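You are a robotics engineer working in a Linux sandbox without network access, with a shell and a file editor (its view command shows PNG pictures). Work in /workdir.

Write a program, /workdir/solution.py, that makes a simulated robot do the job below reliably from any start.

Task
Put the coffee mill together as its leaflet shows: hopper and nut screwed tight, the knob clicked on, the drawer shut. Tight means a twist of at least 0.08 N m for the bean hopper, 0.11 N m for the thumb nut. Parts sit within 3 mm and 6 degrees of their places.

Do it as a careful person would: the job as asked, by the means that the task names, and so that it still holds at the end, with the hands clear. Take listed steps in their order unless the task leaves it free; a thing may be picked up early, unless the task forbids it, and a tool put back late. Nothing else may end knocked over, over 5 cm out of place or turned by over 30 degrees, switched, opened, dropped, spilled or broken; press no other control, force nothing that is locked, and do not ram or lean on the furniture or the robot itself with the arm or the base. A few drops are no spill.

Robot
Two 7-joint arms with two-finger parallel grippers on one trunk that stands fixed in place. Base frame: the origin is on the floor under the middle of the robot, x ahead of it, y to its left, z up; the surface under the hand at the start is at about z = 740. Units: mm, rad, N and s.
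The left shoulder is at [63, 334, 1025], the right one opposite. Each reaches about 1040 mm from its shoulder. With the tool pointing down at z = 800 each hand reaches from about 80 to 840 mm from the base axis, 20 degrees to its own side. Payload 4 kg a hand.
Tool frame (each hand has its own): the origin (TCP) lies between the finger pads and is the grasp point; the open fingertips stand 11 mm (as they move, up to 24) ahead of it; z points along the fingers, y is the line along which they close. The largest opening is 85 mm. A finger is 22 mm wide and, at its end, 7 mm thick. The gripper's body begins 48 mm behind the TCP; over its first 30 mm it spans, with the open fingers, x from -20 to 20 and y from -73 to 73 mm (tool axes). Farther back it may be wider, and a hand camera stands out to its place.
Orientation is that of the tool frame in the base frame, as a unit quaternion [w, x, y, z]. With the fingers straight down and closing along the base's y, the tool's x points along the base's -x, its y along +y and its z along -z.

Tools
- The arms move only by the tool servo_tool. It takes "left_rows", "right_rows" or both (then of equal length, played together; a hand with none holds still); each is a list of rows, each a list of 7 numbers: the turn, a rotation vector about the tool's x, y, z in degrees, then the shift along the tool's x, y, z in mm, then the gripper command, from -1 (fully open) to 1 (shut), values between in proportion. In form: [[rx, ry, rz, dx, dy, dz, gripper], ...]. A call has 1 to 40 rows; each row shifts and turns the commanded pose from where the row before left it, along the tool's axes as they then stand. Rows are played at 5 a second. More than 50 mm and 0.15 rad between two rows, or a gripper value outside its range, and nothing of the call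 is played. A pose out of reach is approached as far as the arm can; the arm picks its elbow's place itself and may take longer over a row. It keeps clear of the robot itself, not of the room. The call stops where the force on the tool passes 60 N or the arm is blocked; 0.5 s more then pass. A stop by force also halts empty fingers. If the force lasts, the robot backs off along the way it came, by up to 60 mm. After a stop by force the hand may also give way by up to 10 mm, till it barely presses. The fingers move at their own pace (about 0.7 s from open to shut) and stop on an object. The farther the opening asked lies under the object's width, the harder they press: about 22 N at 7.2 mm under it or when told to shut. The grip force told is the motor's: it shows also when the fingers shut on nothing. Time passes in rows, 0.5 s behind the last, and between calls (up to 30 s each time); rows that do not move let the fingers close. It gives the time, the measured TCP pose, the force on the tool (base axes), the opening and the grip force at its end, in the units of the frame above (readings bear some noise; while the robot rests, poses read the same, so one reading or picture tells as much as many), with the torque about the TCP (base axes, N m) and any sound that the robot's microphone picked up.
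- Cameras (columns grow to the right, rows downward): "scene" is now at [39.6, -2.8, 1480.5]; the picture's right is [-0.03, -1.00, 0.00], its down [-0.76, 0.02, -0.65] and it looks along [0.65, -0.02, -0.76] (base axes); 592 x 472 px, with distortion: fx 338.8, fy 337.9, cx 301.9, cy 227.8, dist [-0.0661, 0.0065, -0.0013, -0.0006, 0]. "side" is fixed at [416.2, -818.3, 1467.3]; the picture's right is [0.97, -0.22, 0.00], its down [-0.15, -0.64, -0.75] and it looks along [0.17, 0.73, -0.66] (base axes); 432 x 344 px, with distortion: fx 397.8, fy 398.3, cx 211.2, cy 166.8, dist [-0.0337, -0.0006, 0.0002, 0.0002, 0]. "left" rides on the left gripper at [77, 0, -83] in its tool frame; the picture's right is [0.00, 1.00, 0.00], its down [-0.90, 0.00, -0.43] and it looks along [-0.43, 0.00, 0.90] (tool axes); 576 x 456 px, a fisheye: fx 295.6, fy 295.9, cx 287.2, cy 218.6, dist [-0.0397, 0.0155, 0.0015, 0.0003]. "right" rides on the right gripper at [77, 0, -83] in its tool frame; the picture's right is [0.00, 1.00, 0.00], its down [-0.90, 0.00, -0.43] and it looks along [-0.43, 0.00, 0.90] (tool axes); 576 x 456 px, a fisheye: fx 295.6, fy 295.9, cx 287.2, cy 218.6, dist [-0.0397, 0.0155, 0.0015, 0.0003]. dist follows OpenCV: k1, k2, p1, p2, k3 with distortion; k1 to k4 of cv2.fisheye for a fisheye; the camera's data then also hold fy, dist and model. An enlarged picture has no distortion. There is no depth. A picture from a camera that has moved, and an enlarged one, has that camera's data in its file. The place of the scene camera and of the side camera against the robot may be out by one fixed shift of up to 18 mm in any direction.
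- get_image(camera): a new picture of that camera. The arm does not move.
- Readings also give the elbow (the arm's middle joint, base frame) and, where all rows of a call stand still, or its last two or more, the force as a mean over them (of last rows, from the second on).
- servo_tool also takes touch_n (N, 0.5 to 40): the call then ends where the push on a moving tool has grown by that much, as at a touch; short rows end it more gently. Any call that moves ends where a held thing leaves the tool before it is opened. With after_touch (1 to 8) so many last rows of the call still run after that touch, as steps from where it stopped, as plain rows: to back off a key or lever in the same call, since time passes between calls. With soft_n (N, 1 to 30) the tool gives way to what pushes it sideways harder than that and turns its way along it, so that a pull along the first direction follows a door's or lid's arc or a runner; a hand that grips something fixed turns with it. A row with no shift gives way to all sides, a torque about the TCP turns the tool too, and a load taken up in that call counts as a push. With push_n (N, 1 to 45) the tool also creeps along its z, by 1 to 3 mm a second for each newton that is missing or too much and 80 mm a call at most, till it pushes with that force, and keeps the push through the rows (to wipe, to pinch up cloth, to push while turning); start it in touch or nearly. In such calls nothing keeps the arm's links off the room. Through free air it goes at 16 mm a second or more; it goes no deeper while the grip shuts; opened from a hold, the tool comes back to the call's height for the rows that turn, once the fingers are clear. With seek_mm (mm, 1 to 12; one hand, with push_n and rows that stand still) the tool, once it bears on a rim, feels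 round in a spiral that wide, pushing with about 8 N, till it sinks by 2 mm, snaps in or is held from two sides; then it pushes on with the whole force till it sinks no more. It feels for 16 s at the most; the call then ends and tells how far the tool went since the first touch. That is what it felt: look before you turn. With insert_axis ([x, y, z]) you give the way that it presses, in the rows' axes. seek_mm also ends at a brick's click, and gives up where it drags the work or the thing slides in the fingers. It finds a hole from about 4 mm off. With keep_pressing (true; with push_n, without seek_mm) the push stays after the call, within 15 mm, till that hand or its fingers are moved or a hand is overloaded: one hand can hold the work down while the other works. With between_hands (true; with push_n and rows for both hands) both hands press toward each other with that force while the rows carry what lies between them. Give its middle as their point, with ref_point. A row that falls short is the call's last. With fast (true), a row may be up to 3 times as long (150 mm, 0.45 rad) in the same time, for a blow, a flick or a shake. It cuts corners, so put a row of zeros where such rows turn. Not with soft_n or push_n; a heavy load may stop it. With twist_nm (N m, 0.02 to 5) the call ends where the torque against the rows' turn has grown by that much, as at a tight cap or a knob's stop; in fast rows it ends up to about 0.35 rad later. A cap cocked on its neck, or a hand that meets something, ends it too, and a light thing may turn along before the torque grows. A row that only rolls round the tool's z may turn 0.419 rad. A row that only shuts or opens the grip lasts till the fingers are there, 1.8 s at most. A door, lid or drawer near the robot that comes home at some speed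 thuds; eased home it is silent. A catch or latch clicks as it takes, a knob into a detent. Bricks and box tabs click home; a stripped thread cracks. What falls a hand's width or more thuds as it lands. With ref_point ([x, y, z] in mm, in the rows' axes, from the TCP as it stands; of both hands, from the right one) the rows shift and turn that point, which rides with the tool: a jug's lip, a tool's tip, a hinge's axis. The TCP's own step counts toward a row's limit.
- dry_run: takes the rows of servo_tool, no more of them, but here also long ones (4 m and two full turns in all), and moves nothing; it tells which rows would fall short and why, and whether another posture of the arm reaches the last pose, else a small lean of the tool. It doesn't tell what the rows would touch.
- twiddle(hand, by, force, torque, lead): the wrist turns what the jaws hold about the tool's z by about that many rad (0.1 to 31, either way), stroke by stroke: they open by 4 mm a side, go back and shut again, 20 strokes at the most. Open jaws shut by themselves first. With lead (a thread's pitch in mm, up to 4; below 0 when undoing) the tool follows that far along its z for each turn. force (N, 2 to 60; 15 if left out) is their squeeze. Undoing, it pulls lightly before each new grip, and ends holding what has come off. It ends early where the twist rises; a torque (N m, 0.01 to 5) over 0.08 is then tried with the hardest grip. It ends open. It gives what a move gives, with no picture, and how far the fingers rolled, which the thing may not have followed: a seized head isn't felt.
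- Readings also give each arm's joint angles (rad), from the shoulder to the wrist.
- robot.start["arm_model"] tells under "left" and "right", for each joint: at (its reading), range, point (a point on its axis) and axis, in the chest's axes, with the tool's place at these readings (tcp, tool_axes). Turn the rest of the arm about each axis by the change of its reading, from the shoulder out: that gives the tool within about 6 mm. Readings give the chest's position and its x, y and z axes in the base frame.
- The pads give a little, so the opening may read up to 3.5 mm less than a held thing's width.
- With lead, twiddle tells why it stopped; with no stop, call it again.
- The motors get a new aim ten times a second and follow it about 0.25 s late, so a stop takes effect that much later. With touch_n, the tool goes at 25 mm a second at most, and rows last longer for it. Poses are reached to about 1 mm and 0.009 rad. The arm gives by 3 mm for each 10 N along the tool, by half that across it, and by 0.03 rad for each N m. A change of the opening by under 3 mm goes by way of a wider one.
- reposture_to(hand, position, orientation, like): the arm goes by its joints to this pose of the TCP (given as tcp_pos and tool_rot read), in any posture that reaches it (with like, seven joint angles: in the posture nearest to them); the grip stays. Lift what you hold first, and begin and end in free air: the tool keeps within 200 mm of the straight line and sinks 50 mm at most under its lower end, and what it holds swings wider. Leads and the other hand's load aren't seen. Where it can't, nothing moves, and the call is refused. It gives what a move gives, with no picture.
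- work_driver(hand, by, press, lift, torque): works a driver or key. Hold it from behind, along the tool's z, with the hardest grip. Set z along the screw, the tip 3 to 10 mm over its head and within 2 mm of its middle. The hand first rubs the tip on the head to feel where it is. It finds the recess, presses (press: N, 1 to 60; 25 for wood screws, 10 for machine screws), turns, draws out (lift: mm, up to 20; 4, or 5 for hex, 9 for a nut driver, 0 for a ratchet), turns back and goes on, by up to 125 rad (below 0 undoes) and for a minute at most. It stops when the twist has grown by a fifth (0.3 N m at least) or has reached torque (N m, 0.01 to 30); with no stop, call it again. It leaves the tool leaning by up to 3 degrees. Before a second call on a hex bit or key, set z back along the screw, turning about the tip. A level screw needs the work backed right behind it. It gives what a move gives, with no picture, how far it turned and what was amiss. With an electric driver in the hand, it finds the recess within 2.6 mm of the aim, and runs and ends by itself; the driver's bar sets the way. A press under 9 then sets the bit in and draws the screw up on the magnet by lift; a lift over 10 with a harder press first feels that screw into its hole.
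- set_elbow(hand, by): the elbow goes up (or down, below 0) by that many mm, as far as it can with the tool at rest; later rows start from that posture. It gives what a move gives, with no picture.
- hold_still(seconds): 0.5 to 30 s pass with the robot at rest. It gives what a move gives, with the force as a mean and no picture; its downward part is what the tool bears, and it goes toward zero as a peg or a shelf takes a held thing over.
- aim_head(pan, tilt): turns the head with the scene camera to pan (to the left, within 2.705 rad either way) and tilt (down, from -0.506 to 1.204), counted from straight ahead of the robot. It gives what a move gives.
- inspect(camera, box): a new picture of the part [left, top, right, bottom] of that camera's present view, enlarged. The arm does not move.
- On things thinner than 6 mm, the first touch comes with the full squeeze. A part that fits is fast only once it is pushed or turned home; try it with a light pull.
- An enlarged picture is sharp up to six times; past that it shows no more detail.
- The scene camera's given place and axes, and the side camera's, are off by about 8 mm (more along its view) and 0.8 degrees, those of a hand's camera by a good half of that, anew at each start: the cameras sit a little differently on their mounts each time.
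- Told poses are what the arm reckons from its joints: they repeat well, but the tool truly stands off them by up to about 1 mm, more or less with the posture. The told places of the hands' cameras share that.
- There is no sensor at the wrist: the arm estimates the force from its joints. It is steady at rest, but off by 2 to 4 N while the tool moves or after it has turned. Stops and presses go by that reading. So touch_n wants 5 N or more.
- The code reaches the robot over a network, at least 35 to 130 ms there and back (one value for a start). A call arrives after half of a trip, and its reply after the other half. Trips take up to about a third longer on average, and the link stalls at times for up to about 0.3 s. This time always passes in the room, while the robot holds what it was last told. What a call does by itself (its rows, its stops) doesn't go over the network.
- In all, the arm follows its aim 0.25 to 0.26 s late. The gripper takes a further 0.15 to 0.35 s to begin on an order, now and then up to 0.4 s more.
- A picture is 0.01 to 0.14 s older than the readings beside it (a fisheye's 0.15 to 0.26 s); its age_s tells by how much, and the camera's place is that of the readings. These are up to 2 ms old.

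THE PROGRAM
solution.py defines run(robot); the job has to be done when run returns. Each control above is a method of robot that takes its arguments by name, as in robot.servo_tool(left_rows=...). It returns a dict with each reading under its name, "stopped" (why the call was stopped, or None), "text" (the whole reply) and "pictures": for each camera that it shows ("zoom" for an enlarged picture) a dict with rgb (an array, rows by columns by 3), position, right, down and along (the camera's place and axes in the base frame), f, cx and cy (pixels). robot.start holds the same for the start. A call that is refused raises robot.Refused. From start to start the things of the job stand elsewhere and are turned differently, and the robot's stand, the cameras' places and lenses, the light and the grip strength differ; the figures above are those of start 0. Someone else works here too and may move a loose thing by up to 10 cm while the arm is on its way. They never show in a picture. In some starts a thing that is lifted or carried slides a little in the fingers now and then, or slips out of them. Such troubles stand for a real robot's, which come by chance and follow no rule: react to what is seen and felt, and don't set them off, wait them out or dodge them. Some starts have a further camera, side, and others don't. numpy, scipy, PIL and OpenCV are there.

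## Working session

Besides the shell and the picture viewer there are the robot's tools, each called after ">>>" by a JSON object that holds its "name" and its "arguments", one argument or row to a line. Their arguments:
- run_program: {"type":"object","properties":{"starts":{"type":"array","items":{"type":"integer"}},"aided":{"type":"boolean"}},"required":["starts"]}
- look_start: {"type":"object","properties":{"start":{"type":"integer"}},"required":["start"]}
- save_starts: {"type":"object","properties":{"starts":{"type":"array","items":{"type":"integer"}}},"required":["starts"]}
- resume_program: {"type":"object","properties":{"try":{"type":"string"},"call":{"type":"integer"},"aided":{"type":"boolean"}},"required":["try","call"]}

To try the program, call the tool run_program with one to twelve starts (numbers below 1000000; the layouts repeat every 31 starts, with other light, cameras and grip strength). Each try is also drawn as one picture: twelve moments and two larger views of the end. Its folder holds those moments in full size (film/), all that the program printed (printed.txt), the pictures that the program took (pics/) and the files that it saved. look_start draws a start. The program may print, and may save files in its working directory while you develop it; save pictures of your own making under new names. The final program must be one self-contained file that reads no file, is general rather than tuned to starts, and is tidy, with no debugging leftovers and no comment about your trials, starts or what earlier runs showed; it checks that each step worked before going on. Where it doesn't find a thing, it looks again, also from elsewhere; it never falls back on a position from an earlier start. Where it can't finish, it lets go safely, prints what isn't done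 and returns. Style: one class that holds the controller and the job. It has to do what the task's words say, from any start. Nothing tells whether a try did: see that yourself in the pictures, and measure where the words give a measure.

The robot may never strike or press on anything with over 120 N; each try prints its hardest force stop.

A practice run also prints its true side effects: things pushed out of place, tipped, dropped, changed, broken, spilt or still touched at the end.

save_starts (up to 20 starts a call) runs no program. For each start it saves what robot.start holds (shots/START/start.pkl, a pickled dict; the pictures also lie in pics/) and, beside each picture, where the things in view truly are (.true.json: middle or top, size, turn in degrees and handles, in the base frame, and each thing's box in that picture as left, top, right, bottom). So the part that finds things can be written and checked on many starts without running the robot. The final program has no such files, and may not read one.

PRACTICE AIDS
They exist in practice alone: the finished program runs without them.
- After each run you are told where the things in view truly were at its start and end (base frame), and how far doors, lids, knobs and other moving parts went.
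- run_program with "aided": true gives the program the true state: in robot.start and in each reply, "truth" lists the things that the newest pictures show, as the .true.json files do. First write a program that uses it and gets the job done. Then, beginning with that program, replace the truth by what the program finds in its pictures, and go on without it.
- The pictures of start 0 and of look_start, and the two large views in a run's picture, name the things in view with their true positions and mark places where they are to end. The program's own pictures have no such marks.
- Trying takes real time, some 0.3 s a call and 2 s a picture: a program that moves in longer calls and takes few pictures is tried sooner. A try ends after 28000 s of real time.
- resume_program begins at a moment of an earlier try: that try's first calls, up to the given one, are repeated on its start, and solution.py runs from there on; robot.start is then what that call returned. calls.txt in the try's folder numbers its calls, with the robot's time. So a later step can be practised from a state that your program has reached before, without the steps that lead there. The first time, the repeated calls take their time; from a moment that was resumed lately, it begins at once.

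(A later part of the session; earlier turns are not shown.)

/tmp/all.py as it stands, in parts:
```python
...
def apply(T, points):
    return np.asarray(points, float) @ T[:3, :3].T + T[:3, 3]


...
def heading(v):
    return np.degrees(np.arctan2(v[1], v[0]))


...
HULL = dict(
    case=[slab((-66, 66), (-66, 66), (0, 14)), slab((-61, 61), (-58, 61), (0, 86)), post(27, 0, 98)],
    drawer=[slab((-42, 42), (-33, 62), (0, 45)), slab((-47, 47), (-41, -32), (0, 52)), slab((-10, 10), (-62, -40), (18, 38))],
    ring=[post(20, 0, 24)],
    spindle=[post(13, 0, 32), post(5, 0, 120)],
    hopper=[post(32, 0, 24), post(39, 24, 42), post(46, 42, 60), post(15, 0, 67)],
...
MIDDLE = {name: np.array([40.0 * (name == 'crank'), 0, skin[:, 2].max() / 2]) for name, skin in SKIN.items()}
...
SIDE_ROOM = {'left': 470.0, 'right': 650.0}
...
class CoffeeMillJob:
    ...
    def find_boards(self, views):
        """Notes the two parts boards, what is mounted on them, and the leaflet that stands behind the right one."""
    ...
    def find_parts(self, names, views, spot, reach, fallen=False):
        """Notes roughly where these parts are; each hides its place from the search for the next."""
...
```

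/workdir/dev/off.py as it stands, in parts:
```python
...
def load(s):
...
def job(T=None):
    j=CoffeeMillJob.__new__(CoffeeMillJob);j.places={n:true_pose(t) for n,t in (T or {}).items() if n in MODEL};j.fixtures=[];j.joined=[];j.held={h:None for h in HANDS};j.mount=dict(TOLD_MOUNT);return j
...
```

```bash
cd /workdir && cat src/h_job.py; echo ------; cat dev/main.py dev/build.sh dev/state.sh dev/off.py; ls dev
```

```text
    # ------------------------------------------------------------ the steps of the leaflet

    def place_case(self):
        hand = self.fetch('case', self.mill_places)
        self.set_down(hand, self.mill_places())
        self.locate('case')
        if tilt(self.places['case']) > 3:
            raise RuntimeError('the case does not stand level')
        self.places['case'] = levelled(self.places['case'])
        self.joined.append('case')

    def drawer_out(self, distance):
        return self.places['case'] @ SEAT['drawer'] @ shift(0, -distance, 2.5)

    def insert_drawer(self):
        hand = self.fetch('drawer', lambda: [(self.drawer_out(38), 0)])
        self.measure_mill(hand)
        self.bring_over(hand, [(self.drawer_out(112), 0)], 4)
        self.carry_to(hand, self.drawer_out(102), rest=2)
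        for _ in range(2):
            self.carry_to(hand, self.drawer_out(30), step=4, rest=1, touch_n=6)
            short = np.linalg.norm((self.held_pose(hand) - self.drawer_out(30))[:3, 3])
            say('  drawer in', short, self.force(hand))
            if short < 5:
                self.carry_to(hand, shift(z=-2.2) @ self.drawer_out(30), step=1, rest=1)
                self.release(hand)
                return self.joined.append('drawer')
        self.carry_to(hand, self.drawer_out(112), step=8)
        raise RuntimeError('the drawer did not go into the case')

    def shut_drawer(self):
        """Pushes the drawer by its knob until the pictures show it shut."""
        hand = self.nearer_hand(self.middle('drawer'))
        for _ in range(4):
            self.measure_mill(hand)
            case = self.places['case']
            views = self.watch(hand, apply(case, (0, -75, 40)), 70, 2, skip=self.joined, elevations=(35, 50))
            ways = np.outer(np.arange(-3, 60, 1.5), -case[:3, 1])
            merits = edge_merits(MODEL['drawer'], case @ SEAT['drawer'], views, ways, 1.2, 4, self.screens('drawer'))
            self.places['drawer'] = pose(ways[merits.argmax()]) @ case @ SEAT['drawer']
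            self.places['drawer'], share = self.refine('drawer', views, (0, 0, 0), (1.5, 1.5, 1, 1, 1, 2))
            out = (SEAT['drawer'] - inv(case) @ self.places['drawer'])[1, 3]
            say('  drawer out', round(out, 1), round(share, 2), self.true('drawer'))
            if share < LEAST_SURENESS * SURE['drawer']:
                self.drop_from_mill('drawer')
            if out < 1.5:
                return
            pushes = [case @ shift(0, -89.5, 34.3) @ turn(Z, yaw) @ DOWN @ shift(z=-fingertip(0)) for yaw in (-90, 90)]
            push = max(pushes, key=lambda T: self.room(hand, T))
            self.asked[hand] = 0.0
            self.reach(hand, pose(-(out + 14) * case[:3, 1]) @ push, rest=2)
            for _ in range(2):
                self.move(hand, push, step=3, rest=1, touch_n=9)
            self.move(hand, pose(-15 * case[:3, 1]) @ self.tcp(hand))
            self.places['drawer'] = case @ SEAT['drawer']
            self.asked[hand] = 0.0
            self.move(hand, shift(z=70) @ self.tcp(hand))
            self.asked[hand] = WIDEST
        raise RuntimeError('the drawer does not shut')

    def drop_from_mill(self, name):
        self.joined.remove(name)
        self.forget(name)
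        raise RuntimeError(f'the {name} is not on the mill')

    def seats(self, name):
        """The poses in which a part can go onto its mate. The spindle's square goes in on the case's diagonals."""
        mate, point = MATE[name]
        x, y, _ = apply(self.places[mate], point)
        height = self.places['case'][2, 3] + SEAT[name][2, 3] + PROUD.get(name, 0)
        square = name in ('setter', 'crank', 'spindle')
        yaw = heading(self.places['case'][:3, 0]) + 45 if name == 'spindle' else heading(self.places[mate][:3, 0])
        return [(shift(x, y, height) @ turn(Z, yaw + angle), 0) for angle in (SQUARE_ON if square else ANY_WAY)]

    def measure_mate(self, hand, name):
        self.measure_mill(hand)
        mate = MATE[name][0]
        if mate != 'case' and not self.measure(hand, mate):
            raise RuntimeError(f'the {mate} was not seen on the mill')

    def put_on(self, name):
        """Lowers a part onto its mate from above and checks that it lies there."""
        if name == 'knob':
            self.turn_crank(45, 90, 15)
        hand = self.fetch(name, lambda: self.seats(name))
        for _ in range(3):
            self.measure_mate(hand, name)
            top = max(apply(self.places[other], SKIN[other])[:, 2].max() for other in self.joined)
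            seats = self.seats(name)
            clear = top + 5 - seats[0][0][2, 3]
            seat = self.bring_over(hand, seats, clear + 12)
            self.carry_to(hand, shift(z=clear) @ seat, step=10, rest=2)
            if self.lower(hand, seat, 3) < 3.5:
                break
            self.carry_to(hand, shift(z=clear + 12) @ seat, step=8)
        else:
            raise RuntimeError(f'the {name} does not go on')
        self.release(hand)
        self.places[name] = seat
        self.asked[hand] = WIDEST
        if not self.measure(hand, name, 40):
            self.forget(name)
            raise RuntimeError(f'the {name} did not stay on the mill')
        if np.linalg.norm(self.middle(name) - apply(seat, MIDDLE[name])) > 4.5 or tilt(self.places[name]) > 6:
            raise RuntimeError(f'the {name} does not lie in its place')
        self.joined.append(name)

    def height_over_seat(self, hand, name):
        self.asked[hand] = WIDEST
        self.measure_mill(hand)
        if not self.measure(hand, name, 8):
            self.drop_from_mill(name)
        return (inv(self.places['case']) @ self.places[name] - SEAT[name])[2, 3]

    def screw(self, name):
        """Turns the hopper or the nut down till the twist shows it tight, and checks that it is fully home."""
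        pitch, grip_height, twist = THREAD[name]
        width = HOLDS[name][0][1]
        hand = self.hold_crank() if name == 'nut' else self.nearer_hand(self.middle(name))
        self.measure_mill(hand)
        if not self.measure(hand, name, 8):
            self.drop_from_mill(name)
        axis = apply(self.places[name], grip_height * Z) + fingertip(width) * Z
        over = min((tool_pose(axis, yaw) for yaw in ANY_WAY), key=lambda T: abs(posture(hand, T)[1]))
        if name == 'nut':
            self.steady_crank(OTHER[hand])
        self.asked[hand] = width + 12
        self.reach(hand, shift(z=55) @ over, rest=1)
        self.move(hand, over, step=6, rest=1, touch_n=8)
        tight, turned = 0, 0.0
        for _ in range(6):
            reply = self.call('twiddle', hand=hand, by=min(26.0, 50 / pitch) if not tight else 1.0, force=15, torque=twist, lead=pitch)
            turned += reply['fingers rolled']
            say('  twiddle', name, reply['fingers rolled'], reply['stopped'], self.tcp(hand)[:3, 3] - axis, self.true(name), self.true('case'))
            tight = tight + 1 if 'torque asked' in (reply['stopped'] or '') else 0
            self.asked[hand] = self.opening(hand)
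            if tight > 1 or turned > 2 * np.pi * (PROUD[name] / pitch + 3):
                break
            self.move(hand, pose([*axis[:2], self.tcp(hand)[2, 3]], over[:3, :3]), rest=1)
        self.draw_back(hand)
        self.places[name] = shift(z=-min(PROUD[name], turned * pitch / 2 / np.pi)) @ self.places[name]
        if self.steadying:
            self.move(hand, shift(z=40) @ self.tcp(hand))
            self.travel(hand, self.home(hand))
            self.draw_back(self.steadying)
            self.steadying = None
        if self.height_over_seat(hand, name) > 2.5 or tight < 2:
            raise RuntimeError(f'the {name} is not screwed home')

    def forks(self):
        """Tool poses from the side whose fingers stand on both sides of the crank's pin."""
        pin = pose(apply(self.places['crank'], PIN), levelled(self.places['crank'])[:3, :3])
        return [(pin @ turn(Z, aside) @ turn(Y, lean) @ DOWN @ turn(Z, 180) @ shift(z=8 - fingertip(14)), abs(aside) / 5)
                for aside in range(-45, 46, 15) for lean in (60, 70, 80)]

    def best_fork(self, hand):
        swept = [post(30, 185, 235), post(75, 235, 275), post(110, 275, 500)]

        def merit(T, penalty):
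            gap = hull_distance(apply(T, hand_points(14)), self.places['case'], swept)
            return min(self.room(hand, T), self.room(hand, T @ shift(z=-45)), 2 * gap - 20, 30) - penalty

        return max(((merit(*option), option[0]) for option in self.forks()), key=lambda option: option[0])

    def hold_crank(self):
        """Sees to it that one hand can steady the crank; gives the other, which is to turn the nut."""
        if max(self.best_fork(hand)[0] for hand in HANDS) < 8:
            self.turn_crank(0, 180, 10)
        helper = max(HANDS, key=lambda hand: self.best_fork(hand)[0])
        self.asked[helper] = WIDEST
        self.measure_mill(helper)
        self.measure(helper, 'crank')
        self.fork = self.best_fork(helper)[1]
        say('  fork', helper, self.best_fork(helper)[0])
        return OTHER[helper]

    def steady_crank(self, hand):
        """Sets the fingers loosely round the crank's pin, so that the spindle cannot turn with the nut."""
        self.asked[hand] = 16.0
        self.reach(hand, self.fork @ shift(z=-40), rest=1)
        self.steadying = hand
        self.move(hand, self.fork, step=8, rest=1, touch_n=8)
        if not self.is_at(hand, self.fork, 4):
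            raise RuntimeError('the fingers did not get round the crank pin')

    def turn_crank(self, angle, period, tolerance):
        """Leads the crank round by its pin or knob till it stands at this angle to the case, or one a period on."""
        width, height = (32.0, 32.0) if 'knob' in self.joined else (8.2, 13.0)
        hand = self.nearer_hand(apply(self.places['crank'], PIN))
        for _ in range(5):
            self.asked[hand] = WIDEST
            self.measure_mill(hand)
            self.find_crank(hand)
            crank = levelled(self.places['crank'])
            rest = wrap(heading(self.places['case'][:3, 0]) + angle - heading(crank[:3, 0]), period)
            say('  crank off by', round(rest, 1), self.true('crank'))
            if abs(rest) < tolerance:
                return
            sweep = np.clip(rest + 1.2 * np.sign(rest), -140, 140)
            arcs = [[crank @ turn(Z, a) @ shift(PIN[0], 0, height + fingertip(width)) @ turn(Z, flip) @ DOWN
                     for a in np.linspace(0, sweep, int(abs(sweep) / 5) + 2)] for flip in ACROSS]
            arc = max(arcs, key=lambda poses: min(self.room(hand, T) for T in poses))
            self.asked[hand] = width + 10
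            self.reach(hand, shift(z=35) @ arc[0], rest=1)
            self.move(hand, arc[0], step=6, rest=1, touch_n=8)
            self.set_opening(hand, width + 3)
            self.play(hand, arc[1:], rest=2)
            self.swing_crank(sweep)
            self.draw_back(hand)
        raise RuntimeError('the crank does not turn to its place')

    def swing_crank(self, angle):
        about = pose(self.places['crank'][:3, 3])
        change = about @ turn(Z, angle) @ inv(about)
        self.places.update({name: change @ self.places[name] for name in ('crank', 'knob') if name in self.joined})

    def find_crank(self, hand):
        """Measures which way the crank points."""
        views = self.watch(hand, self.places['crank'][:3, 3], 100, 2, skip=self.joined, elevations=(65, 80))
        screens = [(MODEL[name], self.places[name]) for name in ('nut',) if name in self.joined]
        whole = MODEL['crank'] + (placed(MODEL['knob'], inv(SEAT['crank']) @ SEAT['knob']) if 'knob' in self.joined else [])
        angles = np.arange(-180, 180, 2.0)
        merits = [edge_merits(whole, self.places['crank'] @ turn(Z, a), views, np.zeros((1, 3)), 1.5, 4, screens)[0] for a in angles]
        self.swing_crank(angles[np.argmax(merits)])
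        T, _ = self.refine('crank', views, (0, 0, 0), (1, 1, 1, 1, 1, 3))
        self.swing_crank(wrap(heading(T[:3, 0]) - heading(self.places['crank'][:3, 0])))

    def click_knob(self):
        """Presses the knob down with shut fingers till it clicks and stands at its height."""
        hand = self.nearer_hand(self.middle('knob'))
        for push in (12, 18, 25):
            self.measure_mill(hand)
            if not self.measure(hand, 'knob', 8):
                self.drop_from_mill('knob')
            top = apply(self.places['knob'], 40 * Z) + fingertip(0) * Z
            over = min((tool_pose(top, yaw) for yaw in ANY_WAY), key=lambda T: abs(posture(hand, T)[1]))
            self.asked[hand] = 0.0
            self.reach(hand, shift(z=15) @ over, rest=2)
            self.move(hand, shift(z=3) @ over, step=5, rest=1)
            reply = self.move(hand, shift(z=-18) @ over, step=1, rest=1, touch_n=push)
            say('  press', push, (self.tcp(hand) - over)[:3, 3], self.force(hand), [k for k in reply if 'left' not in k and 'right' not in k], self.true('knob'))
            self.move(hand, shift(z=25) @ over, step=10)
            if self.height_over_seat(hand, 'knob') < 1.5 and 'click' in reply['text']:
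                return
        raise RuntimeError('the knob does not click on')

    # ------------------------------------------------------------ the whole job

    def get_ready(self):
        for hand in HANDS:
            self.unwind(hand)
        for hand in HANDS:
            self.calibrate(hand)
        views = self.survey()
        self.find_boards(views)
        self.find_parts(views)

    def add(self, name):
        """One step of the leaflet, from wherever an earlier attempt at it has left off."""
        if name not in self.joined:
            dict(case=self.place_case, drawer=self.insert_drawer).get(name, lambda: self.put_on(name))()
        if name in THREAD:
            self.screw(name)
        dict(drawer=self.shut_drawer, knob=self.click_knob).get(name, lambda: None)()

    def steps(self):
        return [('find the parts', self.get_ready),
                *((f'fit the {name}', functools.partial(self.add, name)) for name in SEAT),
                ('set the crank as the leaflet shows it', functools.partial(self.turn_crank, 0, 360, 3.5)),
                ('check that the drawer is shut', self.shut_drawer)]

    def persist(self, label, step):
        """Runs a step till it works, a few times at the most."""
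        for _ in range(ATTEMPTS):
            try:
                step()
                return True
            except (RuntimeError, self.robot.Refused) as trouble:
                print(f'{label}: {trouble}')
                say('!!', label, trouble, round(self.now['clock']))
                self.free_hands()
        return False

    def run(self):
        steps = self.steps()
        with contextlib.suppress(TimeoutError):
            for label, step in list(steps):
                if not self.persist(label, step):
                    break
                steps.pop(0)
                self.snap(label)
        self.calls = 0
        self.free_hands()
        print('Not done: ' + '; '.join(label for label, _ in steps) if steps else 'The coffee mill is put together.')


def run(robot):
    CoffeeMillJob(robot).run()
------


import pickle, time, traceback
np.set_printoptions(precision=1, suppress=True, linewidth=250)
LONG = {'mill case': 'case', 'grounds drawer': 'drawer', 'burr ring': 'ring', 'burr spindle': 'spindle', 'bean hopper': 'hopper',
        'bearing bush': 'bush', 'grind setter': 'setter', 'crank': 'crank', 'thumb nut': 'nut', 'crank knob': 'knob'}
OUT = open('out.txt', 'w', buffering=1)
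def say(*a): print(*a, file=OUT)
class Dev(CoffeeMillJob):
    truth = {}
    done = 0
    def true(self, n):
        t = self.truth.get(n)
        return f"<{' '.join('%d' % v for v in t['centre'])} y{t['yaw']:.0f} t{t['tilt']}>" if t else ''
    def call(self, tool, **a):
        robot = self.robot
        class R:
            def __getattr__(_, k):
                def f(**a):
                    r = getattr(robot, k)(**a)
                    for t in r.get('truth', []) or []:
                        if t['name'] in LONG: self.truth[LONG[t['name']]] = t
                    if r.get('stopped') and 'as was asked' not in r['stopped'] and 'asked for' not in r['stopped']: say('    STOP', self.calls, tool, r['stopped'][:150])
                    if k not in ('inspect', 'set_elbow', 'get_image'):
                        for l in r['text'].split('\n'):
                            if any(w in l.lower() for w in ('sound', 'click', 'thud', 'crack', 'reach', 'slid', 'slip', 'short')): say('    TEXT', self.calls, l[:170])
                    return r
                return f
        self.robot = R()
        try: return super().call(tool, **a)
        finally: self.robot = robot
    def look(self, *a, **k):
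        v = super().look(*a, **k)
        pickle.dump(dict({k: x for k, x in v.items() if k not in ('rgb', 'cache', 'screens')}, png=cv2.imencode('.png', v['rgb'])[1], call=self.calls, hand=a[0], mount=self.mount[a[0]],
                         held=self.held[a[0]], opening=self.opening(a[0]), places=dict(self.places), joined=list(self.joined)), self.film); self.film.flush()
        return v
    def snap(self, label):
        self.done += 1
        self.play('left', [], rest=1)
        S = {k: v for k, v in self.__dict__.items() if k not in ('robot', 'now', 'lens', 'film')}
        S['lens'] = {h: dict(self.lens[h], rgb=self.lens[h]['rgb'].shape) for h in HANDS}
        pickle.dump(S, open(f'state_{self.done}.pkl', 'wb'))
        say('== DONE', self.done, label, 'call', self.calls, 'clock', self.now['clock'], 'real', round(time.time() - T0))
        if self.done == globals().get('UNTIL'): raise SystemExit
    def steps(self): return super().steps()[self.done:]
    def persist(self, label, step):
        try: return super().persist(label, step)
        except TimeoutError: say('TIMEOUT'); raise
        except Exception: say(traceback.format_exc()); raise
def run(robot):
    global T0
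    T0 = time.time()
    robot.start.setdefault('pictures', {})
    j = Dev(robot)
    if 'STATE' in globals():
        import base64
        S = pickle.loads(base64.b64decode(STATE))
        S['lens'] = {h: dict(l, rgb=np.zeros(l['rgb'], np.uint8)) for h, l in S['lens'].items()}
        j.__dict__.update(S)
    j.film = open('views.pkl', 'wb')
    try: j.run()
    except SystemExit: pass
#!/bin/bash
# usage: build.sh <watchdog seconds> <dev file>...   (dev build with a hard real-time watchdog)
cd /workdir; w=$1; shift
cat src/[a-z]_*.py "$@" > solution.py
cat >> solution.py <<F

_run = run
def run(robot):
    import threading, os, sys
    def bark():
        print('WATCHDOG', flush=True); os._exit(3)
    t = threading.Timer($w, bark); t.daemon = True; t.start()
    try: _run(robot)
    finally: t.cancel()
F
python3 -c "import ast;ast.parse(open('solution.py').read())" && ! grep -n '^ *while ' solution.py; date
#!/bin/bash
# usage: state.sh runs/NNN_startS label  -> /tmp/state.py (to be listed in build.sh), prints the call number
python3 -c "
import base64,pickle,sys
b=open('/workdir/$1/state_$2.pkl','rb').read();open('/tmp/state.py','w').write('\nSTATE=%r\n'%base64.b64encode(b));print('call',pickle.loads(b)['calls'])"
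import sys,pickle,glob,json,time,os
open('/tmp/all.py','w').write(''.join(open(f).read() for f in sorted(glob.glob('/workdir/src/[a-z]_*.py'))));exec(compile(open('/tmp/all.py').read(),'/tmp/all.py','exec'))
np.set_printoptions(precision=2,suppress=True,linewidth=170)
LONG = {'mill case': 'case', 'grounds drawer': 'drawer', 'burr ring': 'ring', 'burr spindle': 'spindle', 'bean hopper': 'hopper',
        'bearing bush': 'bush', 'grind setter': 'setter', 'crank': 'crank', 'thumb nut': 'nut', 'crank knob': 'knob'}
def true_pose(t):
    return pose(t['centre']) @ turn(Z, t['yaw']) @ turn(X, t['tilt'] if t['tilt'] > 60 else 0) @ pose(-MIDDLE[LONG[t['name']]])
def unpack(v): return dict(v,rgb=cv2.imdecode(v['png'],1),cache={},screens=[(fingers(85),v['tool'])])
def load(s):
    D=pickle.load(open(sorted(glob.glob(f'/workdir/runs/0[01][019]_start{s}/log.pkl'))[-1],'rb'))
    V={}
    for e in D['log']: V.setdefault(e['tag'],[]).append(dict(unpack(e['v']),h=e['h']))
    for h in HANDS:
        n=np.median([warmth(v)[20:440:12,::12] for v in V['survey'] if v['h']==h])
        for v in sum(V.values(),[]):
            if v['h']==h: v['neutral']=n
    return V,{LONG.get(t['name'],'board%d'%t['centre'][1]):t for t in D['truth'] if 'leaf' not in t['name']}
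def overlay(view,items,gamma=.7,spacing=1.0):
    im=(255*(view['rgb']/255.)**gamma).astype(np.uint8).copy()
    for m,T in items:
        p,uv,n=outline(m,T,view,spacing)
        for u in uv: cv2.circle(im,tuple(np.round(u*16).astype(int)),14,(0,255,0),-1,cv2.LINE_AA,4)
    return im
def sheet(ims,cols=3,size=None,out='/tmp/m.png'):
    if size: ims=[cv2.resize(i,(size,int(size*i.shape[0]/i.shape[1])),interpolation=cv2.INTER_AREA) for i in ims]
    h=max(i.shape[0] for i in ims);w=max(i.shape[1] for i in ims)
    W=np.zeros((h*((len(ims)+cols-1)//cols),w*min(cols,len(ims)),3),np.uint8)
    for k,i in enumerate(ims): W[h*(k//cols):h*(k//cols)+i.shape[0],w*(k%cols):w*(k%cols)+i.shape[1]]=i
    cv2.imwrite(out,W[...,::-1])
def say(*a): print(*a)
def job(T=None):
    j=CoffeeMillJob.__new__(CoffeeMillJob);j.places={n:true_pose(t) for n,t in (T or {}).items() if n in MODEL};j.fixtures=[];j.joined=[];j.held={h:None for h in HANDS};j.mount=dict(TOLD_MOUNT);return j
def gfit(build,x0,sig,reaches=(3,2,1.3,.8,.5,.35,.3),spacing=1.5,verbose=False):
    """general fit: build(x)-> list of (model,T,view); x dict or array"""
    x=np.array(x0,float);x0=x.copy();sig=np.array(sig,float)
    for reach in reaches:
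        base=build(x);S=[]
        for m,T,v in base:
            eye=apply(inv(T),v['eye'][:3,3]);p,t=edges(m,eye,spacing);idx=np.flatnonzero(unhidden(m,p,eye))
            pw=apply(T,p[idx]);uv=pixels(v,pw);ok=(uv>4).all(1)&(uv<np.array(v['rgb'].shape[1::-1])-5).all(1)
            for o,pl in v['screens']: ok&=unhidden(o,apply(inv(pl),pw),apply(inv(pl),v['eye'][:3,3]))
            idx=idx[ok];pw=pw[ok];uv=uv[ok];al=unit(pixels(v,pw+.1*t[idx]@T[:3,:3].T)-uv);n=np.c_[-al[:,1],al[:,0]]
            off,pl,sc=edge_offsets(v,pw,uv,n,reach);S.append((idx,uv,n,off,pl,sc,len(p)))
        J=[]
        for i in range(len(x)):
            col=None
            for eps in(1e-4,-1e-4):
                y=x.copy();y[i]+=eps;c=[]
                for (m,T,v),(idx,uv,n,off,pl,sc,N) in zip(build(y),S):
                    p,t=edges(m,apply(inv(T),v['eye'][:3,3]),spacing)
                    if len(p)!=N: c=None;break
                    c.append(((pixels(v,apply(T,p[idx]))-uv)*n).sum(1)/sc/eps)
                if c is not None: col=np.concatenate(c);break
            J.append(col)
        J=np.array(J).T;off=np.concatenate([s[3] for s in S]);pl=np.concatenate([s[4] for s in S]);miss=off
        for _ in range(8):
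            w=pl/(1+(miss/(.6*reach))**2)**2/reach**2*.3
            H=J.T*w@J+np.diag(sig**-2.);st=np.linalg.solve(H,J.T*w@off-(x-x0)/sig**2);miss=off-J@st
        x=x+st
        share=np.mean(pl*np.exp(-.5*(miss/(.7*reach))**2))
        if verbose: print(reach,round(share,3),x)
    return x,np.sqrt(np.diag(np.linalg.inv(H))),share
def rect(view,T,us,vs,res=8,gamma=.6,gridmm=5):
    "picture mapped on the xy plane of T"
    u=np.arange(us[0],us[1],1/res);v=np.arange(vs[1],vs[0],-1/res);P=np.dstack([*np.meshgrid(u,v),np.zeros((len(v),len(u)))])
    im=sample(view['rgb'],pixels(view,apply(T,P)));im=(255*(im/255.)**gamma).astype(np.uint8).copy()
    for a in range(int(np.ceil(us[0]/gridmm))*gridmm,int(us[1]),gridmm):
        for b in range(int(np.ceil(vs[0]/gridmm))*gridmm,int(vs[1]),gridmm):
            p=(int((a-us[0])*res),int((vs[1]-b)*res));cv2.circle(im,p,1,(255,0,0) if a and b else (0,255,255),-1)
        if a%(2*gridmm)==0: cv2.putText(im,str(a),(int((a-us[0])*res)-6,im.shape[0]-4),0,.35,(255,255,0))
    for b in range(int(np.ceil(vs[0]/gridmm/2))*gridmm*2,int(vs[1]),2*gridmm): cv2.putText(im,str(b),(0,int((vs[1]-b)*res)+4),0,.35,(255,255,0))
    return im
def sideplane(view,T):
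    e=apply(inv(T),view['eye'][:3,3]);return T@turn(Z,heading(e)+90)@turn(X,90)
ba.pkl
ba.py
build.sh
common.py
corr.pkl
dims.py
e1.py
e2.py
e3.py
e4.py
e5.py
e6.py
e7.py
e7a.py
e7b.py
e7c.py
e8.py
e8a.py
e8b.py
e8c.py
harness.py
lib0.py
main.py
mont.py
off.py
state.sh
t_alike.py
t_rec.py
t_sur.py
vis.py
```

```bash
cd /workdir && ls runs | tail -8; for s in 0 3 7; do echo "=== $s"; grep -E "DONE|!!" runs/019_start$s/out.txt; done; cat dev/t_sur.py dev/t_rec.py; free -m; nproc
```

```text
017_start7
018_start7
019_start0
019_start1
019_start3
019_start5
019_start7
019_start9
=== 0
== DONE 1 find the parts call 69 clock 68.8 real 868
== DONE 2 fit the case call 101 clock 165.2 real 974
== DONE 3 fit the drawer call 151 clock 280.5 real 1085
!! fit the ring the ring slipped out of the fingers 313
!! fit the ring the ring cannot be put in place as it is held 381
== DONE 4 fit the ring call 238 clock 478.0 real 1298
!! fit the spindle the spindle slipped out of the fingers 510
== DONE 5 fit the spindle call 337 clock 665.6 real 1505
!! fit the hopper the hopper cannot be put in place as it is held 718
== DONE 6 fit the hopper call 425 clock 930.7 real 1757
== DONE 7 fit the bush call 467 clock 1028.6 real 1867
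== DONE 8 fit the setter call 502 clock 1105.9 real 1947
== DONE 9 fit the crank call 541 clock 1205.1 real 2059
!! fit the nut the spindle was not seen on the mill 1242
=== 3
== DONE 1 find the parts call 70 clock 75.8 real 845
== DONE 2 fit the case call 104 clock 180.0 real 953
== DONE 3 fit the drawer call 153 clock 286.1 real 1056
== DONE 4 fit the ring call 186 clock 370.6 real 1137
== DONE 5 fit the spindle call 222 clock 448.3 real 1218
== DONE 6 fit the hopper call 280 clock 645.4 real 1406
!! fit the bush the bush is no longer where it was 692
== DONE 7 fit the bush call 339 clock 808.1 real 1569
== DONE 8 fit the setter call 374 clock 879.7 real 1634
!! fit the crank the mill was not found 939
!! fit the crank the crank could not be taken up the right way 1193
!! fit the crank the crank could not be taken up the right way 1438
=== 7
== DONE 1 find the parts call 68 clock 72.2 real 867
== DONE 2 fit the case call 104 clock 178.6 real 966
== DONE 3 fit the drawer call 157 clock 306.4 real 1078
== DONE 4 fit the ring call 188 clock 393.0 real 1174
== DONE 5 fit the spindle call 224 clock 471.3 real 1254
== DONE 6 fit the hopper call 291 clock 698.5 real 1487
== DONE 7 fit the bush call 335 clock 824.5 real 1612
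== DONE 8 fit the setter call 370 clock 897.7 real 1686
!! fit the crank the spindle was not seen on the mill 945
exec(open('/workdir/dev/off.py').read())
cv2.setNumThreads(1)
for s in map(int,sys.argv[1].split(',')):
    V,T=load(s);j=job();j.log=[];t0=time.time();S=V['survey']
    j.cover_known(S);j.find_boards(S);t1=time.time()
    B=[t for n,t in T.items() if 'board' in n];row=[]
    for P,_ in j.fixtures[:2]:
        t=min(B,key=lambda t:np.linalg.norm(P[:3,3]-t['centre']));row.append(f"{np.linalg.norm((P[:3,3]-t['centre'])[:2]):.0f}/{heading(P[:3,0])-t['yaw']:.0f}")
    j.find_parts(SEARCH_ORDER,S,*BENCH)
    for n,m,m2 in j.log:
        e=np.linalg.norm((apply(j.places[n],MIDDLE[n])-T[n]['centre'])[:2]);row.append(f"{n[:3]} {m:.2f}"+(f"/{m2[0][0]:.2f}@{m2[0][1][:2].round()}" if m2 and m2[0][0]>.75*m else '')+(f" BAD{e:.0f}" if e>7 else ''))
    print(s,f'{t1-t0:.0f}+{time.time()-t1:.0f}s',' '.join(row),[n for n in HULL if n not in j.places] or '',flush=True)
    pickle.dump((j.places,j.fixtures),open(f'/tmp/sur{s}.pkl','wb'))
exec(open('/workdir/dev/off.py').read())
cv2.setNumThreads(1)
rng=np.random.default_rng(1)
for s in map(int,sys.argv[1].split(',')):
    V,T=load(s);j=job(T);row=[]
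    for n in (sys.argv[2].split(',') if len(sys.argv)>2 else HULL):
        t0=time.time();spot=np.array(T[n]['centre'])+rng.uniform(-6,6,3)
        P,q=recognise(n,V[n],spot,j.screens(n),False);f=''
        if q<1.1:
            P2,q2=recognise(n,V[n],spot,j.screens(n),True);f='f'
            if q2>q: P,q,f=P2,q2,'F'
        e=apply(P,MIDDLE[n])-T[n]['centre'];per=dict(case=360,drawer=360,crank=360,hopper=180,spindle=90,setter=90).get(n)
        dy=wrap(heading(P[:3,0])-T[n]['yaw'],per) if per else 0
        bad=np.abs(e).max()>2.6 or abs(dy)>4 or abs(tilt(P)-T[n]['tilt'])>3
        row.append(f"{n[:3]} {q:.1f}{f} {time.time()-t0:.0f}s"+(f" BAD{e.round(1)} dy{dy:.0f} t{tilt(P):.0f}/{T[n]['tilt']}" if bad else f" t{T[n]['tilt']}" if T[n]['tilt'] else ''))
    print(s,' | '.join(row),flush=True)
               total        used        free      shared  buff/cache   available
Mem:            3984         333        3686          13         177        3651
Swap:              0           0           0
2
```

```bash
cd /workdir && cat runs/019_start3/out.txt | cut -c1-200 | head -150
```

```text
calibrated left 0.88
calibrated right 0.87
survey drawer 0.52 [763.7 184.5 773.1] <764 183 774 y-85 t0>
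survey hopper 0.37 [666.  349.8 781.1] <667 349 781 y-158 t0>
survey case 0.36 [704.7  -4.8 784.5] <704 -5 789 y-88 t0>
survey spindle 0.49 [640.8 163.3 808. ] <641 163 808 y-85 t0>
survey setter 0.37 [ 678.8 -264.7  760.7] <679 -265 761 y-90 t0>
survey ring 0.42 [576.3 223.7 759.7] <577 223 760 y63 t0>
survey crank 0.42 [585.2  93.3 752.4] <586 93 753 y-179 t0>
survey knob 0.58 [ 659.1 -145.6  768.1] <659 -146 768 y74 t0>
survey bush 0.44 [ 684.1 -198.6  759.2] <684 -200 760 y149 t0>
survey nut 0.37 [510.8 -77.8 750.3] <511 -79 749 y-94 t0>
== DONE 1 find the parts call 70 clock 75.8 real 845
locate case right case 1.43 [703.9  -5.1 788. ] -88 0 <704 -5 789 y-88 t0>
plan case right direct 95
  last look 0.62 tool 7 lean 7 53.8
  shut 54.0 53.8 32.3 [ 0.1  0.4 -0.1] [-0.8 -0.9 -0.3]
  grip case 0.58 [-0.  -0.1 -1.3] [-0.6  0.1 -0.1] opening 54.0
  grip case 0.53 [0.3 0.1 0.2] [ 0.2 -4.6 -0.2] opening 54.0
  grip case 0.55 [-0.1  0.   0. ] [-0.3  0.2  0.1] opening 54.0
  lowered [1.1 0.3 0.3] [-0.8  2.1 -6.7]
locate case left case 1.32 [399.9  60.9 789.5] -90 0 <401 61 789 y-90 t0>
== DONE 2 fit the case call 104 clock 180.0 real 953
locate drawer left drawer 1.27 [763.9 183.6 773.8] -85 0 <764 183 774 y-85 t0>
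plan drawer left direct 195
  last look 0.61 tool 0 lean 0 8.0
  shut 8.0 8.0 32.6 [-0.2 -0.8  0.2] [0.3 0.3 0.8]
  grip drawer 0.48 [ 0.5 -0.2  0.3] [0.1 0.2 0.4] opening 8.0
mill left 0.5 [400.1  61.  740.6] -90.0 <401 61 789 y-90 t0>
  grip drawer 0.38 [-0.2 -0.1  0.3] [-0.3  0.   0.1] opening 8.0
  drawer in 0.8443077338602836 [ 0.6  0.5 -2.9]
mill left 0.45 [400.2  60.9 740.8] -90.1 <401 61 789 y-90 t0>
  drawer out 30.4 0.45 <350 61 780 y-90 t0>
mill left 0.47 [403.7  61.2 740.6] -90.2 <404 61 789 y-90 t0>
  drawer out -1.2 0.47 <384 60 780 y-90 t0>
== DONE 3 fit the drawer call 153 clock 286.1 real 1056
locate ring left ring 1.45 [576.9 223.  760.8] 0 0 <577 223 760 y63 t0>
plan ring left direct 307
  last look 0.79 tool 0 lean 0 39.8
  shut 40.0 39.8 32.7 [ 0.4  0.2 -0.7] [-0.6 -0.1  1.5]
  grip ring 0.81 [0.3 0.1 0.1] [ 0.2  0.3 -0. ] opening 40.0
mill left 0.54 [403.8  61.  740.4] -90.4 <404 61 789 y-90 t0>
  grip ring 0.81 [ 0.2 -0.  -0.2] [ 0.   0.3 -0. ] opening 40.0
  lowered [ 0.  -0.3  0.6] [ 0.1 -0.5  0.2]
  measure ring left 0.66 [-0.4 -0.7 85.6] -15.4 0.1 <403 61 837 y48 t0>
== DONE 4 fit the ring call 186 clock 370.6 real 1137
locate spindle left spindle 1.23 [641.1 163.  808.6] 5 1 <641 163 808 y-85 t0>
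plan spindle left direct 384
  last look 0.56 tool 1 lean 0 7.0
  shut 6.8 7.0 32.5 [0.4 0.1 0.3] [ 0.9 -1.8  0.9]
  grip spindle 0.47 [ 0.1 -0.   0.4] [-0.   0.  -0.3] opening 6.8
mill left 0.52 [404.   61.4 740.3] -90.3 <404 61 789 y-90 t0>
  measure ring left 0.62 [-0.4 -0.8 85.7] -15.3 0.2 <403 61 837 y48 t0>
  grip spindle 0.42 [ 0.1  0.  -0. ] [ 0.  -0.3 -0.5] opening 6.8
  lowered [ 0.6 -0.7 -0.1] [-0.1  1.1  0.7]
  measure spindle left 0.62 [-0.2 -0.1 79.9] -45.5 0.4 <404 61 879 y-136 t0>
== DONE 5 fit the spindle call 222 clock 448.3 real 1218
locate hopper left hopper 1.29 [666.5 349.4 781.9] 22 0 <667 349 781 y-158 t0>
plan hopper left direct 464
  last look 0.66 tool 0 lean 0 30.0
  shut 30.0 30.0 33.7 [0.3 0.2 0.5] [ 0.3 -1.8 -0.4]
  grip hopper 0.46 [0.3 0.1 0.1] [-0.4  0.5  0.5] opening 30.0
mill left 0.41 [403.7  61.1 740.5] -90.4 <404 61 789 y-90 t0>
  grip hopper 0.43 [ 0.1  0.1 -0.2] [-0.3 -0.1  0. ] opening 30.0
  lowered [ 0.6 -0.8 -0.1] [ 0.2 -2.  -3.8]
  measure hopper left 0.52 [-0.1 -0.3 90.8] -15.2 0.2 <404 61 865 y165 t0>
mill left 0.39 [403.2  61.2 740.5] -90.2 <404 61 789 y-90 t0>
  measure hopper left 0.55 [ 0.2 -0.1 91. ] -15.0 0.2 <404 61 865 y165 t0>
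  twiddle hopper 9.285 the twist at the wrist rose to the torque asked for [ 0.8 -0.2 -5.8] <404 61 859 y-17 t0> <404 61 789 y-93 t0>
  twiddle hopper 0.017 the twist at the wrist rose to the torque asked for [ 0.6  0.2 -6. ] <404 61 859 y-17 t0> <404 61 789 y-93 t0>
mill left 0.51 [404.2  61.  740.1] -92.7 <404 61 789 y-93 t0>
  measure hopper left 0.57 [-0.6 -0.4 85.1] -17.5 0.2 <404 61 859 y-17 t0>
== DONE 6 fit the hopper call 280 clock 645.4 real 1406
locate bush right bush 1.08 [ 683.8 -199.6  759.3] 0 1 <684 -200 760 y149 t0>
plan bush right direct 669
  last look 0.02 tool 1 lean 0 25.9
!! fit the bush the bush is no longer where it was 692
  lead bush True False 0.36 [ 605.5 -254.4  760.9] <605 -255 760 y142 t0>
locate bush right bush 1.17 [ 605.3 -254.9  759.5] 0 1 <605 -255 760 y142 t0>
plan bush right direct 726
  last look 0.88 tool 1 lean 0 25.9
  shut 25.6 25.9 32.2 [-0.6 -0.4  0.2] [-0.9 -0.2  0.8]
  grip bush 0.84 [ 0.2  0.1 -0.9] [-0.   0.6  0. ] opening 25.6
mill right 0.41 [405.   61.  739.8] -92.9 <404 61 789 y-93 t0>
  measure spindle right 0.72 [-0.5 -1.6 79.2] -48.6 0.3 <405 62 879 y-139 t0>
  grip bush 0.76 [ 0.1 -0.  -0.2] [ 0.1 -0.5 -0. ] opening 25.6
  lowered [0.1 0.3 0.3] [-0.4 -0.5  0.6]
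  measure bush right 0.67 [ -0.7  -0.8 138.8] 41.4 0.3 <404 62 891 y-177 t0>
== DONE 7 fit the bush call 339 clock 808.1 real 1569
locate setter right setter 1.27 [ 678.9 -265.2  761. ] 0 0 <679 -265 761 y-90 t0>
plan setter right direct 822
  last look 0.76 tool 0 lean 0 37.4
  shut 38.0 37.4 33.2 [ 0.2  0.1 -0.6] [1.1 1.  1.1]
  grip setter 0.65 [-0.3  0.1  0.2] [ 0.1  0.1 -0. ] opening 38.0
mill right 0.45 [404.1  62.6 739.6] -92.6 <404 61 789 y-93 t0>
  measure spindle right 0.72 [ 0.6  0.6 78.8] -48.9 0.5 <404 62 879 y-139 t0>
  grip setter 0.63 [ 0. -0.  0.] [ 0.1 -0.3  0. ] opening 38.0
  lowered [ 0.3  0.  -0.5] [-0.5  0.   3.2]
  measure setter right 0.6 [  0.4   0.8 162.4] 40.8 0.1 <404 62 907 y-49 t0>
== DONE 8 fit the setter call 374 clock 879.7 real 1634
locate crank left crank 1.34 [585.4  93.  754. ] -179 0 <586 93 753 y-179 t0>
plan crank left direct 903
  last look 0.68 tool 0 lean 0 23.8
  shut 24.0 23.8 32.6 [-0.3  0.5 -0. ] [-0.7  0.8  0.8]
  grip crank 0.58 [-0.1  0.   0.2] [ 0.2 -0.2 -0. ] opening 24.0
mill left 0.23 [396.7  59.2 739.6] -92.7 <404 61 789 y-93 t0>
mill left 0.0 [0. 0. 0.] -88.9 <404 61 789 y-93 t0>
!! fit the crank the mill was not found 939
  lowered [-0.2 -0.1  1. ] [-0.2 -0.5  0.5]
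locate crank left crank 1.38 [449.6 210.6 753.8] 166 0 <450 210 753 y166 t0>
plan crank left staged 978
  last look 0.74 tool 0 lean 0 23.8
  shut 24.0 23.8 33.1 [-0.1 -0.2 -0.9] [-0.5  0.6 -0.5]
  grip crank 0.58 [-0.2  0.1  0.3] [ 0.3 -0.2 -0.3] opening 24.0
  grip crank 0.56 [-0.2 -0.   0.2] [ 0.1 -0.1 -0. ] opening 24.0
  lowered [ 0.1 -0.9  0.5] [-2.4  0.6  3.7]
locate crank left crank 1.31 [450.5 209.2 753.8] 166 1 <451 209 753 y166 t0>
plan crank left staged 1024
  last look 0.73 tool 1 lean 0 23.8
  shut 24.0 23.8 32.9 [ 0.1 -0.2 -0.2] [1.8 0.1 0.2]
  grip crank 0.58 [-0.1  0.1  0.3] [ 0.5 -0.1 -0.4] opening 24.0
  grip crank 0.59 [-0.2 -0.   0.3] [ 0.2 -0.1  0. ] opening 24.0
  lowered [0.3 0.1 0.6] [-1.3 -0.3  3.8]
locate crank left crank 1.35 [450.1 210.4 754. ] 166 1 <451 210 753 y166 t0>
plan crank left staged 1072
  last look 0.74 tool 1 lean 0 23.8
  shut 24.0 23.8 32.4 [0.2 0.9 0.3] [1.  0.1 0.3]
  grip crank 0.57 [0.2 0.  0.5] [ 0.5 -0.2  0.1] opening 24.0
  grip crank 0.57 [-0.2  0.1  0.2] [ 0.4 -0.1  0.1] opening 24.0
  lowered [-0.1 -0.4  0.7] [0.  1.2 0.2]
locate crank left crank 1.43 [449.9 209.8 753.9] 167 0 <450 210 753 y167 t0>
plan crank left staged 1118
  last look 0.74 tool 0 lean 0 23.8
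  shut 24.0 23.8 32.7 [-0.1 -0.2  0.3] [0.  0.  0.8]
  grip crank 0.56 [-0.1  0.1  0.4] [ 0.3 -0.1 -0.2] opening 24.0
  grip crank 0.59 [-0.2 -0.   0.2] [ 0.1 -0.1  0. ] opening 24.0
  lowered [0.2 0.3 0.5] [ 0.2 -0.7  0.4]
locate crank left crank 1.42 [450.3 210.5 753.9] 167 0 <451 210 753 y167 t0>
plan crank left staged 1163
  last look 0.72 tool 0 lean 0 23.8
  shut 24.0 23.8 33.4 [ 0.5 -0.1 -0.3] [1.6 0.3 1.5]
  grip crank 0.59 [0.1 0.1 0.6] [ 0.2 -0.1 -0.1] opening 24.0
  grip crank 0.58 [-0.2 -0.   0.2] [ 0.  -0.1 -0. ] opening 24.0
  lowered [0.2 0.2 0.4] [-1.3  1.1  0.9]
!! fit the crank the crank could not be taken up the right way 1193
locate crank left crank 1.4 [450.3 210.7 753.8] 167 0 <451 210 753 y167 t0>
plan crank left staged 1218
  last look 0.73 tool 0 lean 0 23.8
  shut 24.0 23.8 32.6 [ 0.   0.  -0.2] [ 0.4 -0.2 -0.3]
  grip crank 0.58 [0.2 0.1 0.6] [ 0.4 -0.2 -0.3] opening 24.0
```

```bash
cd /workdir && cat > dev/t_sur.py <<'EOF'
exec(open('/workdir/dev/off.py').read())
import resource
cv2.setNumThreads(1)
for s in map(int,sys.argv[1].split(',')):
    V,T=load(s);j=job();j.side_room=dict(SIDE_ROOM);j.true=lambda n:'';t0=time.time();S=V['survey'];del V
    L=[]
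    def say(*a): L.append(a)
    j.find_boards(S);t1=time.time()
    B=[t for n,t in T.items() if 'board' in n];row=[]
    for P,_ in j.fixtures[:2]:
        t=min(B,key=lambda t:np.linalg.norm(P[:3,3]-t['centre']));row.append(f"{np.linalg.norm((P[:3,3]-t['centre'])[:2]):.0f}/{heading(P[:3,0])-t['yaw']:.0f}")
    j.find_parts(S)
    for _,n,m,*_ in L:
        e=np.linalg.norm((apply(j.places[n],MIDDLE[n])-T[n]['centre'])[:2]);row.append(f"{n[:3]} {m:.2f}"+(f" BAD{e:.0f}" if e>7 else ''))
    cache=sum(a.nbytes for v in S for a in v['cache'].values())>>20
    print(s,f'{t1-t0:.0f}+{time.time()-t1:.0f}s',f'{resource.getrusage(0).ru_maxrss>>10}MB cache{cache}',' '.join(row),[n for n in HULL if n not in j.places] or '',flush=True)
    if len(sys.argv)>2: print(S[0]['rgb'].shape,[(k,a.dtype,a.nbytes>>10) for k,a in S[3]['cache'].items()])
EOF
export OMP_NUM_THREADS=1 OPENBLAS_NUM_THREADS=1; python3 -m cProfile -o /tmp/p.prof dev/t_sur.py 3 v; python3 -c "
import pstats;p=pstats.Stats('/tmp/p.prof');p.sort_stats('tottime').print_stats(14);p.sort_stats('cumtime').print_stats('all.py',22)" | grep -v '^$' | cut -c1-150
```

```text
3 4+52s 668MB cache511 1/-0 1/0 dra 0.51 hop 0.34 cas 0.35 spi 0.48 set 0.38 rin 0.43 cra 0.43 kno 0.58 bus 0.43 nut 0.32 
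(576, 576, 3) [(2, dtype('float32'), 3888), ('free', dtype('float32'), 1296), ('blue', dtype('float32'), 1296), (('field', 5), dtype('float64'), 5184), (('field', 6), dtype('float64'), 5184), (1, dtype('float32'), 3888), ('warm', dtype('float32'), 1296), (('field', 4), dtype('float64'), 5184), (('field', 3), dtype('float64'), 5184), ('steel', dtype('float32'), 1296), (('field', 1), dtype('float64'), 5184), (('field', 2), dtype('float64'), 5184), ('black', dtype('float32'), 1296)]
Wed Dec 23 12:52:24 2026    /tmp/p.prof
         12483370 function calls (12468727 primitive calls) in 57.143 seconds
   Ordered by: internal time
   List reduced from 2315 to 14 due to restriction <14>
   ncalls  tottime  percall  cumtime  percall filename:lineno(function)
    77892    8.244    0.000    8.244    0.000 {remap}
    25533    8.098    0.000    9.065    0.000 /tmp/all.py:187(shifted_pixels)
    23003    7.940    0.000   16.593    0.001 /tmp/all.py:117(inside)
   287172    7.893    0.000    7.951    0.000 /tmp/all.py:37(apply)
    22992    3.872    0.000   21.021    0.001 /tmp/all.py:174(unhidden)
   231246    3.004    0.000    3.004    0.000 {method 'reduce' of 'numpy.ufunc' objects}
     8345    1.227    0.000    1.227    0.000 {built-in method numpy._core._multiarray_umath.c_einsum}
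     2951    0.827    0.000    2.141    0.001 /tmp/all.py:234(edge_offsets)
    41032    0.705    0.000    2.752    0.000 /tmp/all.py:154(contours)
   198540    0.704    0.000    0.704    0.000 {method 'astype' of 'numpy.ndarray' objects}
       92    0.694    0.008    0.694    0.008 {GaussianBlur}
    11496    0.579    0.000   26.863    0.002 /tmp/all.py:218(outline)
Wed Dec 23 12:52:24 2026    /tmp/p.prof
         12483370 function calls (12468727 primitive calls) in 57.143 seconds
   Ordered by: cumulative time
   List reduced from 2315 to 62 due to restriction <'all.py'>
   List reduced from 62 to 22 due to restriction <22>
   ncalls  tottime  percall  cumtime  percall filename:lineno(function)
       11    0.016    0.001   55.938    5.085 /tmp/all.py:528(scan)
        1    0.001    0.001   51.806   51.806 /tmp/all.py:999(find_parts)
      291    0.545    0.002   39.516    0.136 /tmp/all.py:500(search)
     1875    0.204    0.000   28.137    0.015 /tmp/all.py:330(edge_merits)
    11496    0.579    0.000   26.863    0.002 /tmp/all.py:218(outline)
    22992    3.872    0.000   21.021    0.001 /tmp/all.py:174(unhidden)
    23003    7.940    0.000   16.593    0.001 /tmp/all.py:117(inside)
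      278    0.005    0.000   14.054    0.051 /tmp/all.py:549(settle)
      278    0.325    0.001   14.035    0.050 /tmp/all.py:252(fit)
     4073    0.204    0.000   11.417    0.003 /tmp/all.py:345(colour_merits)
    77892    0.287    0.000    9.739    0.000 /tmp/all.py:203(sample)
    25533    8.098    0.000    9.065    0.000 /tmp/all.py:187(shifted_pixels)
   287172    7.893    0.000    7.951    0.000 /tmp/all.py:37(apply)
        1    0.000    0.000    4.476    4.476 /tmp/all.py:977(find_boards)
    11507    0.261    0.000    3.767    0.000 /tmp/all.py:164(edges)
       94    0.003    0.000    2.945    0.031 /tmp/all.py:520(proof)
    41032    0.705    0.000    2.752    0.000 /tmp/all.py:154(contours)
     2951    0.827    0.000    2.141    0.001 /tmp/all.py:234(edge_offsets)
     8345    0.368    0.000    2.134    0.000 /tmp/all.py:283(edge_field)
    49718    0.538    0.000    1.717    0.000 /tmp/all.py:133(line)
     1459    0.051    0.000    1.394    0.001 /tmp/all.py:516(showing)
    50466    0.399    0.000    1.016    0.000 /tmp/all.py:181(pixels)
```

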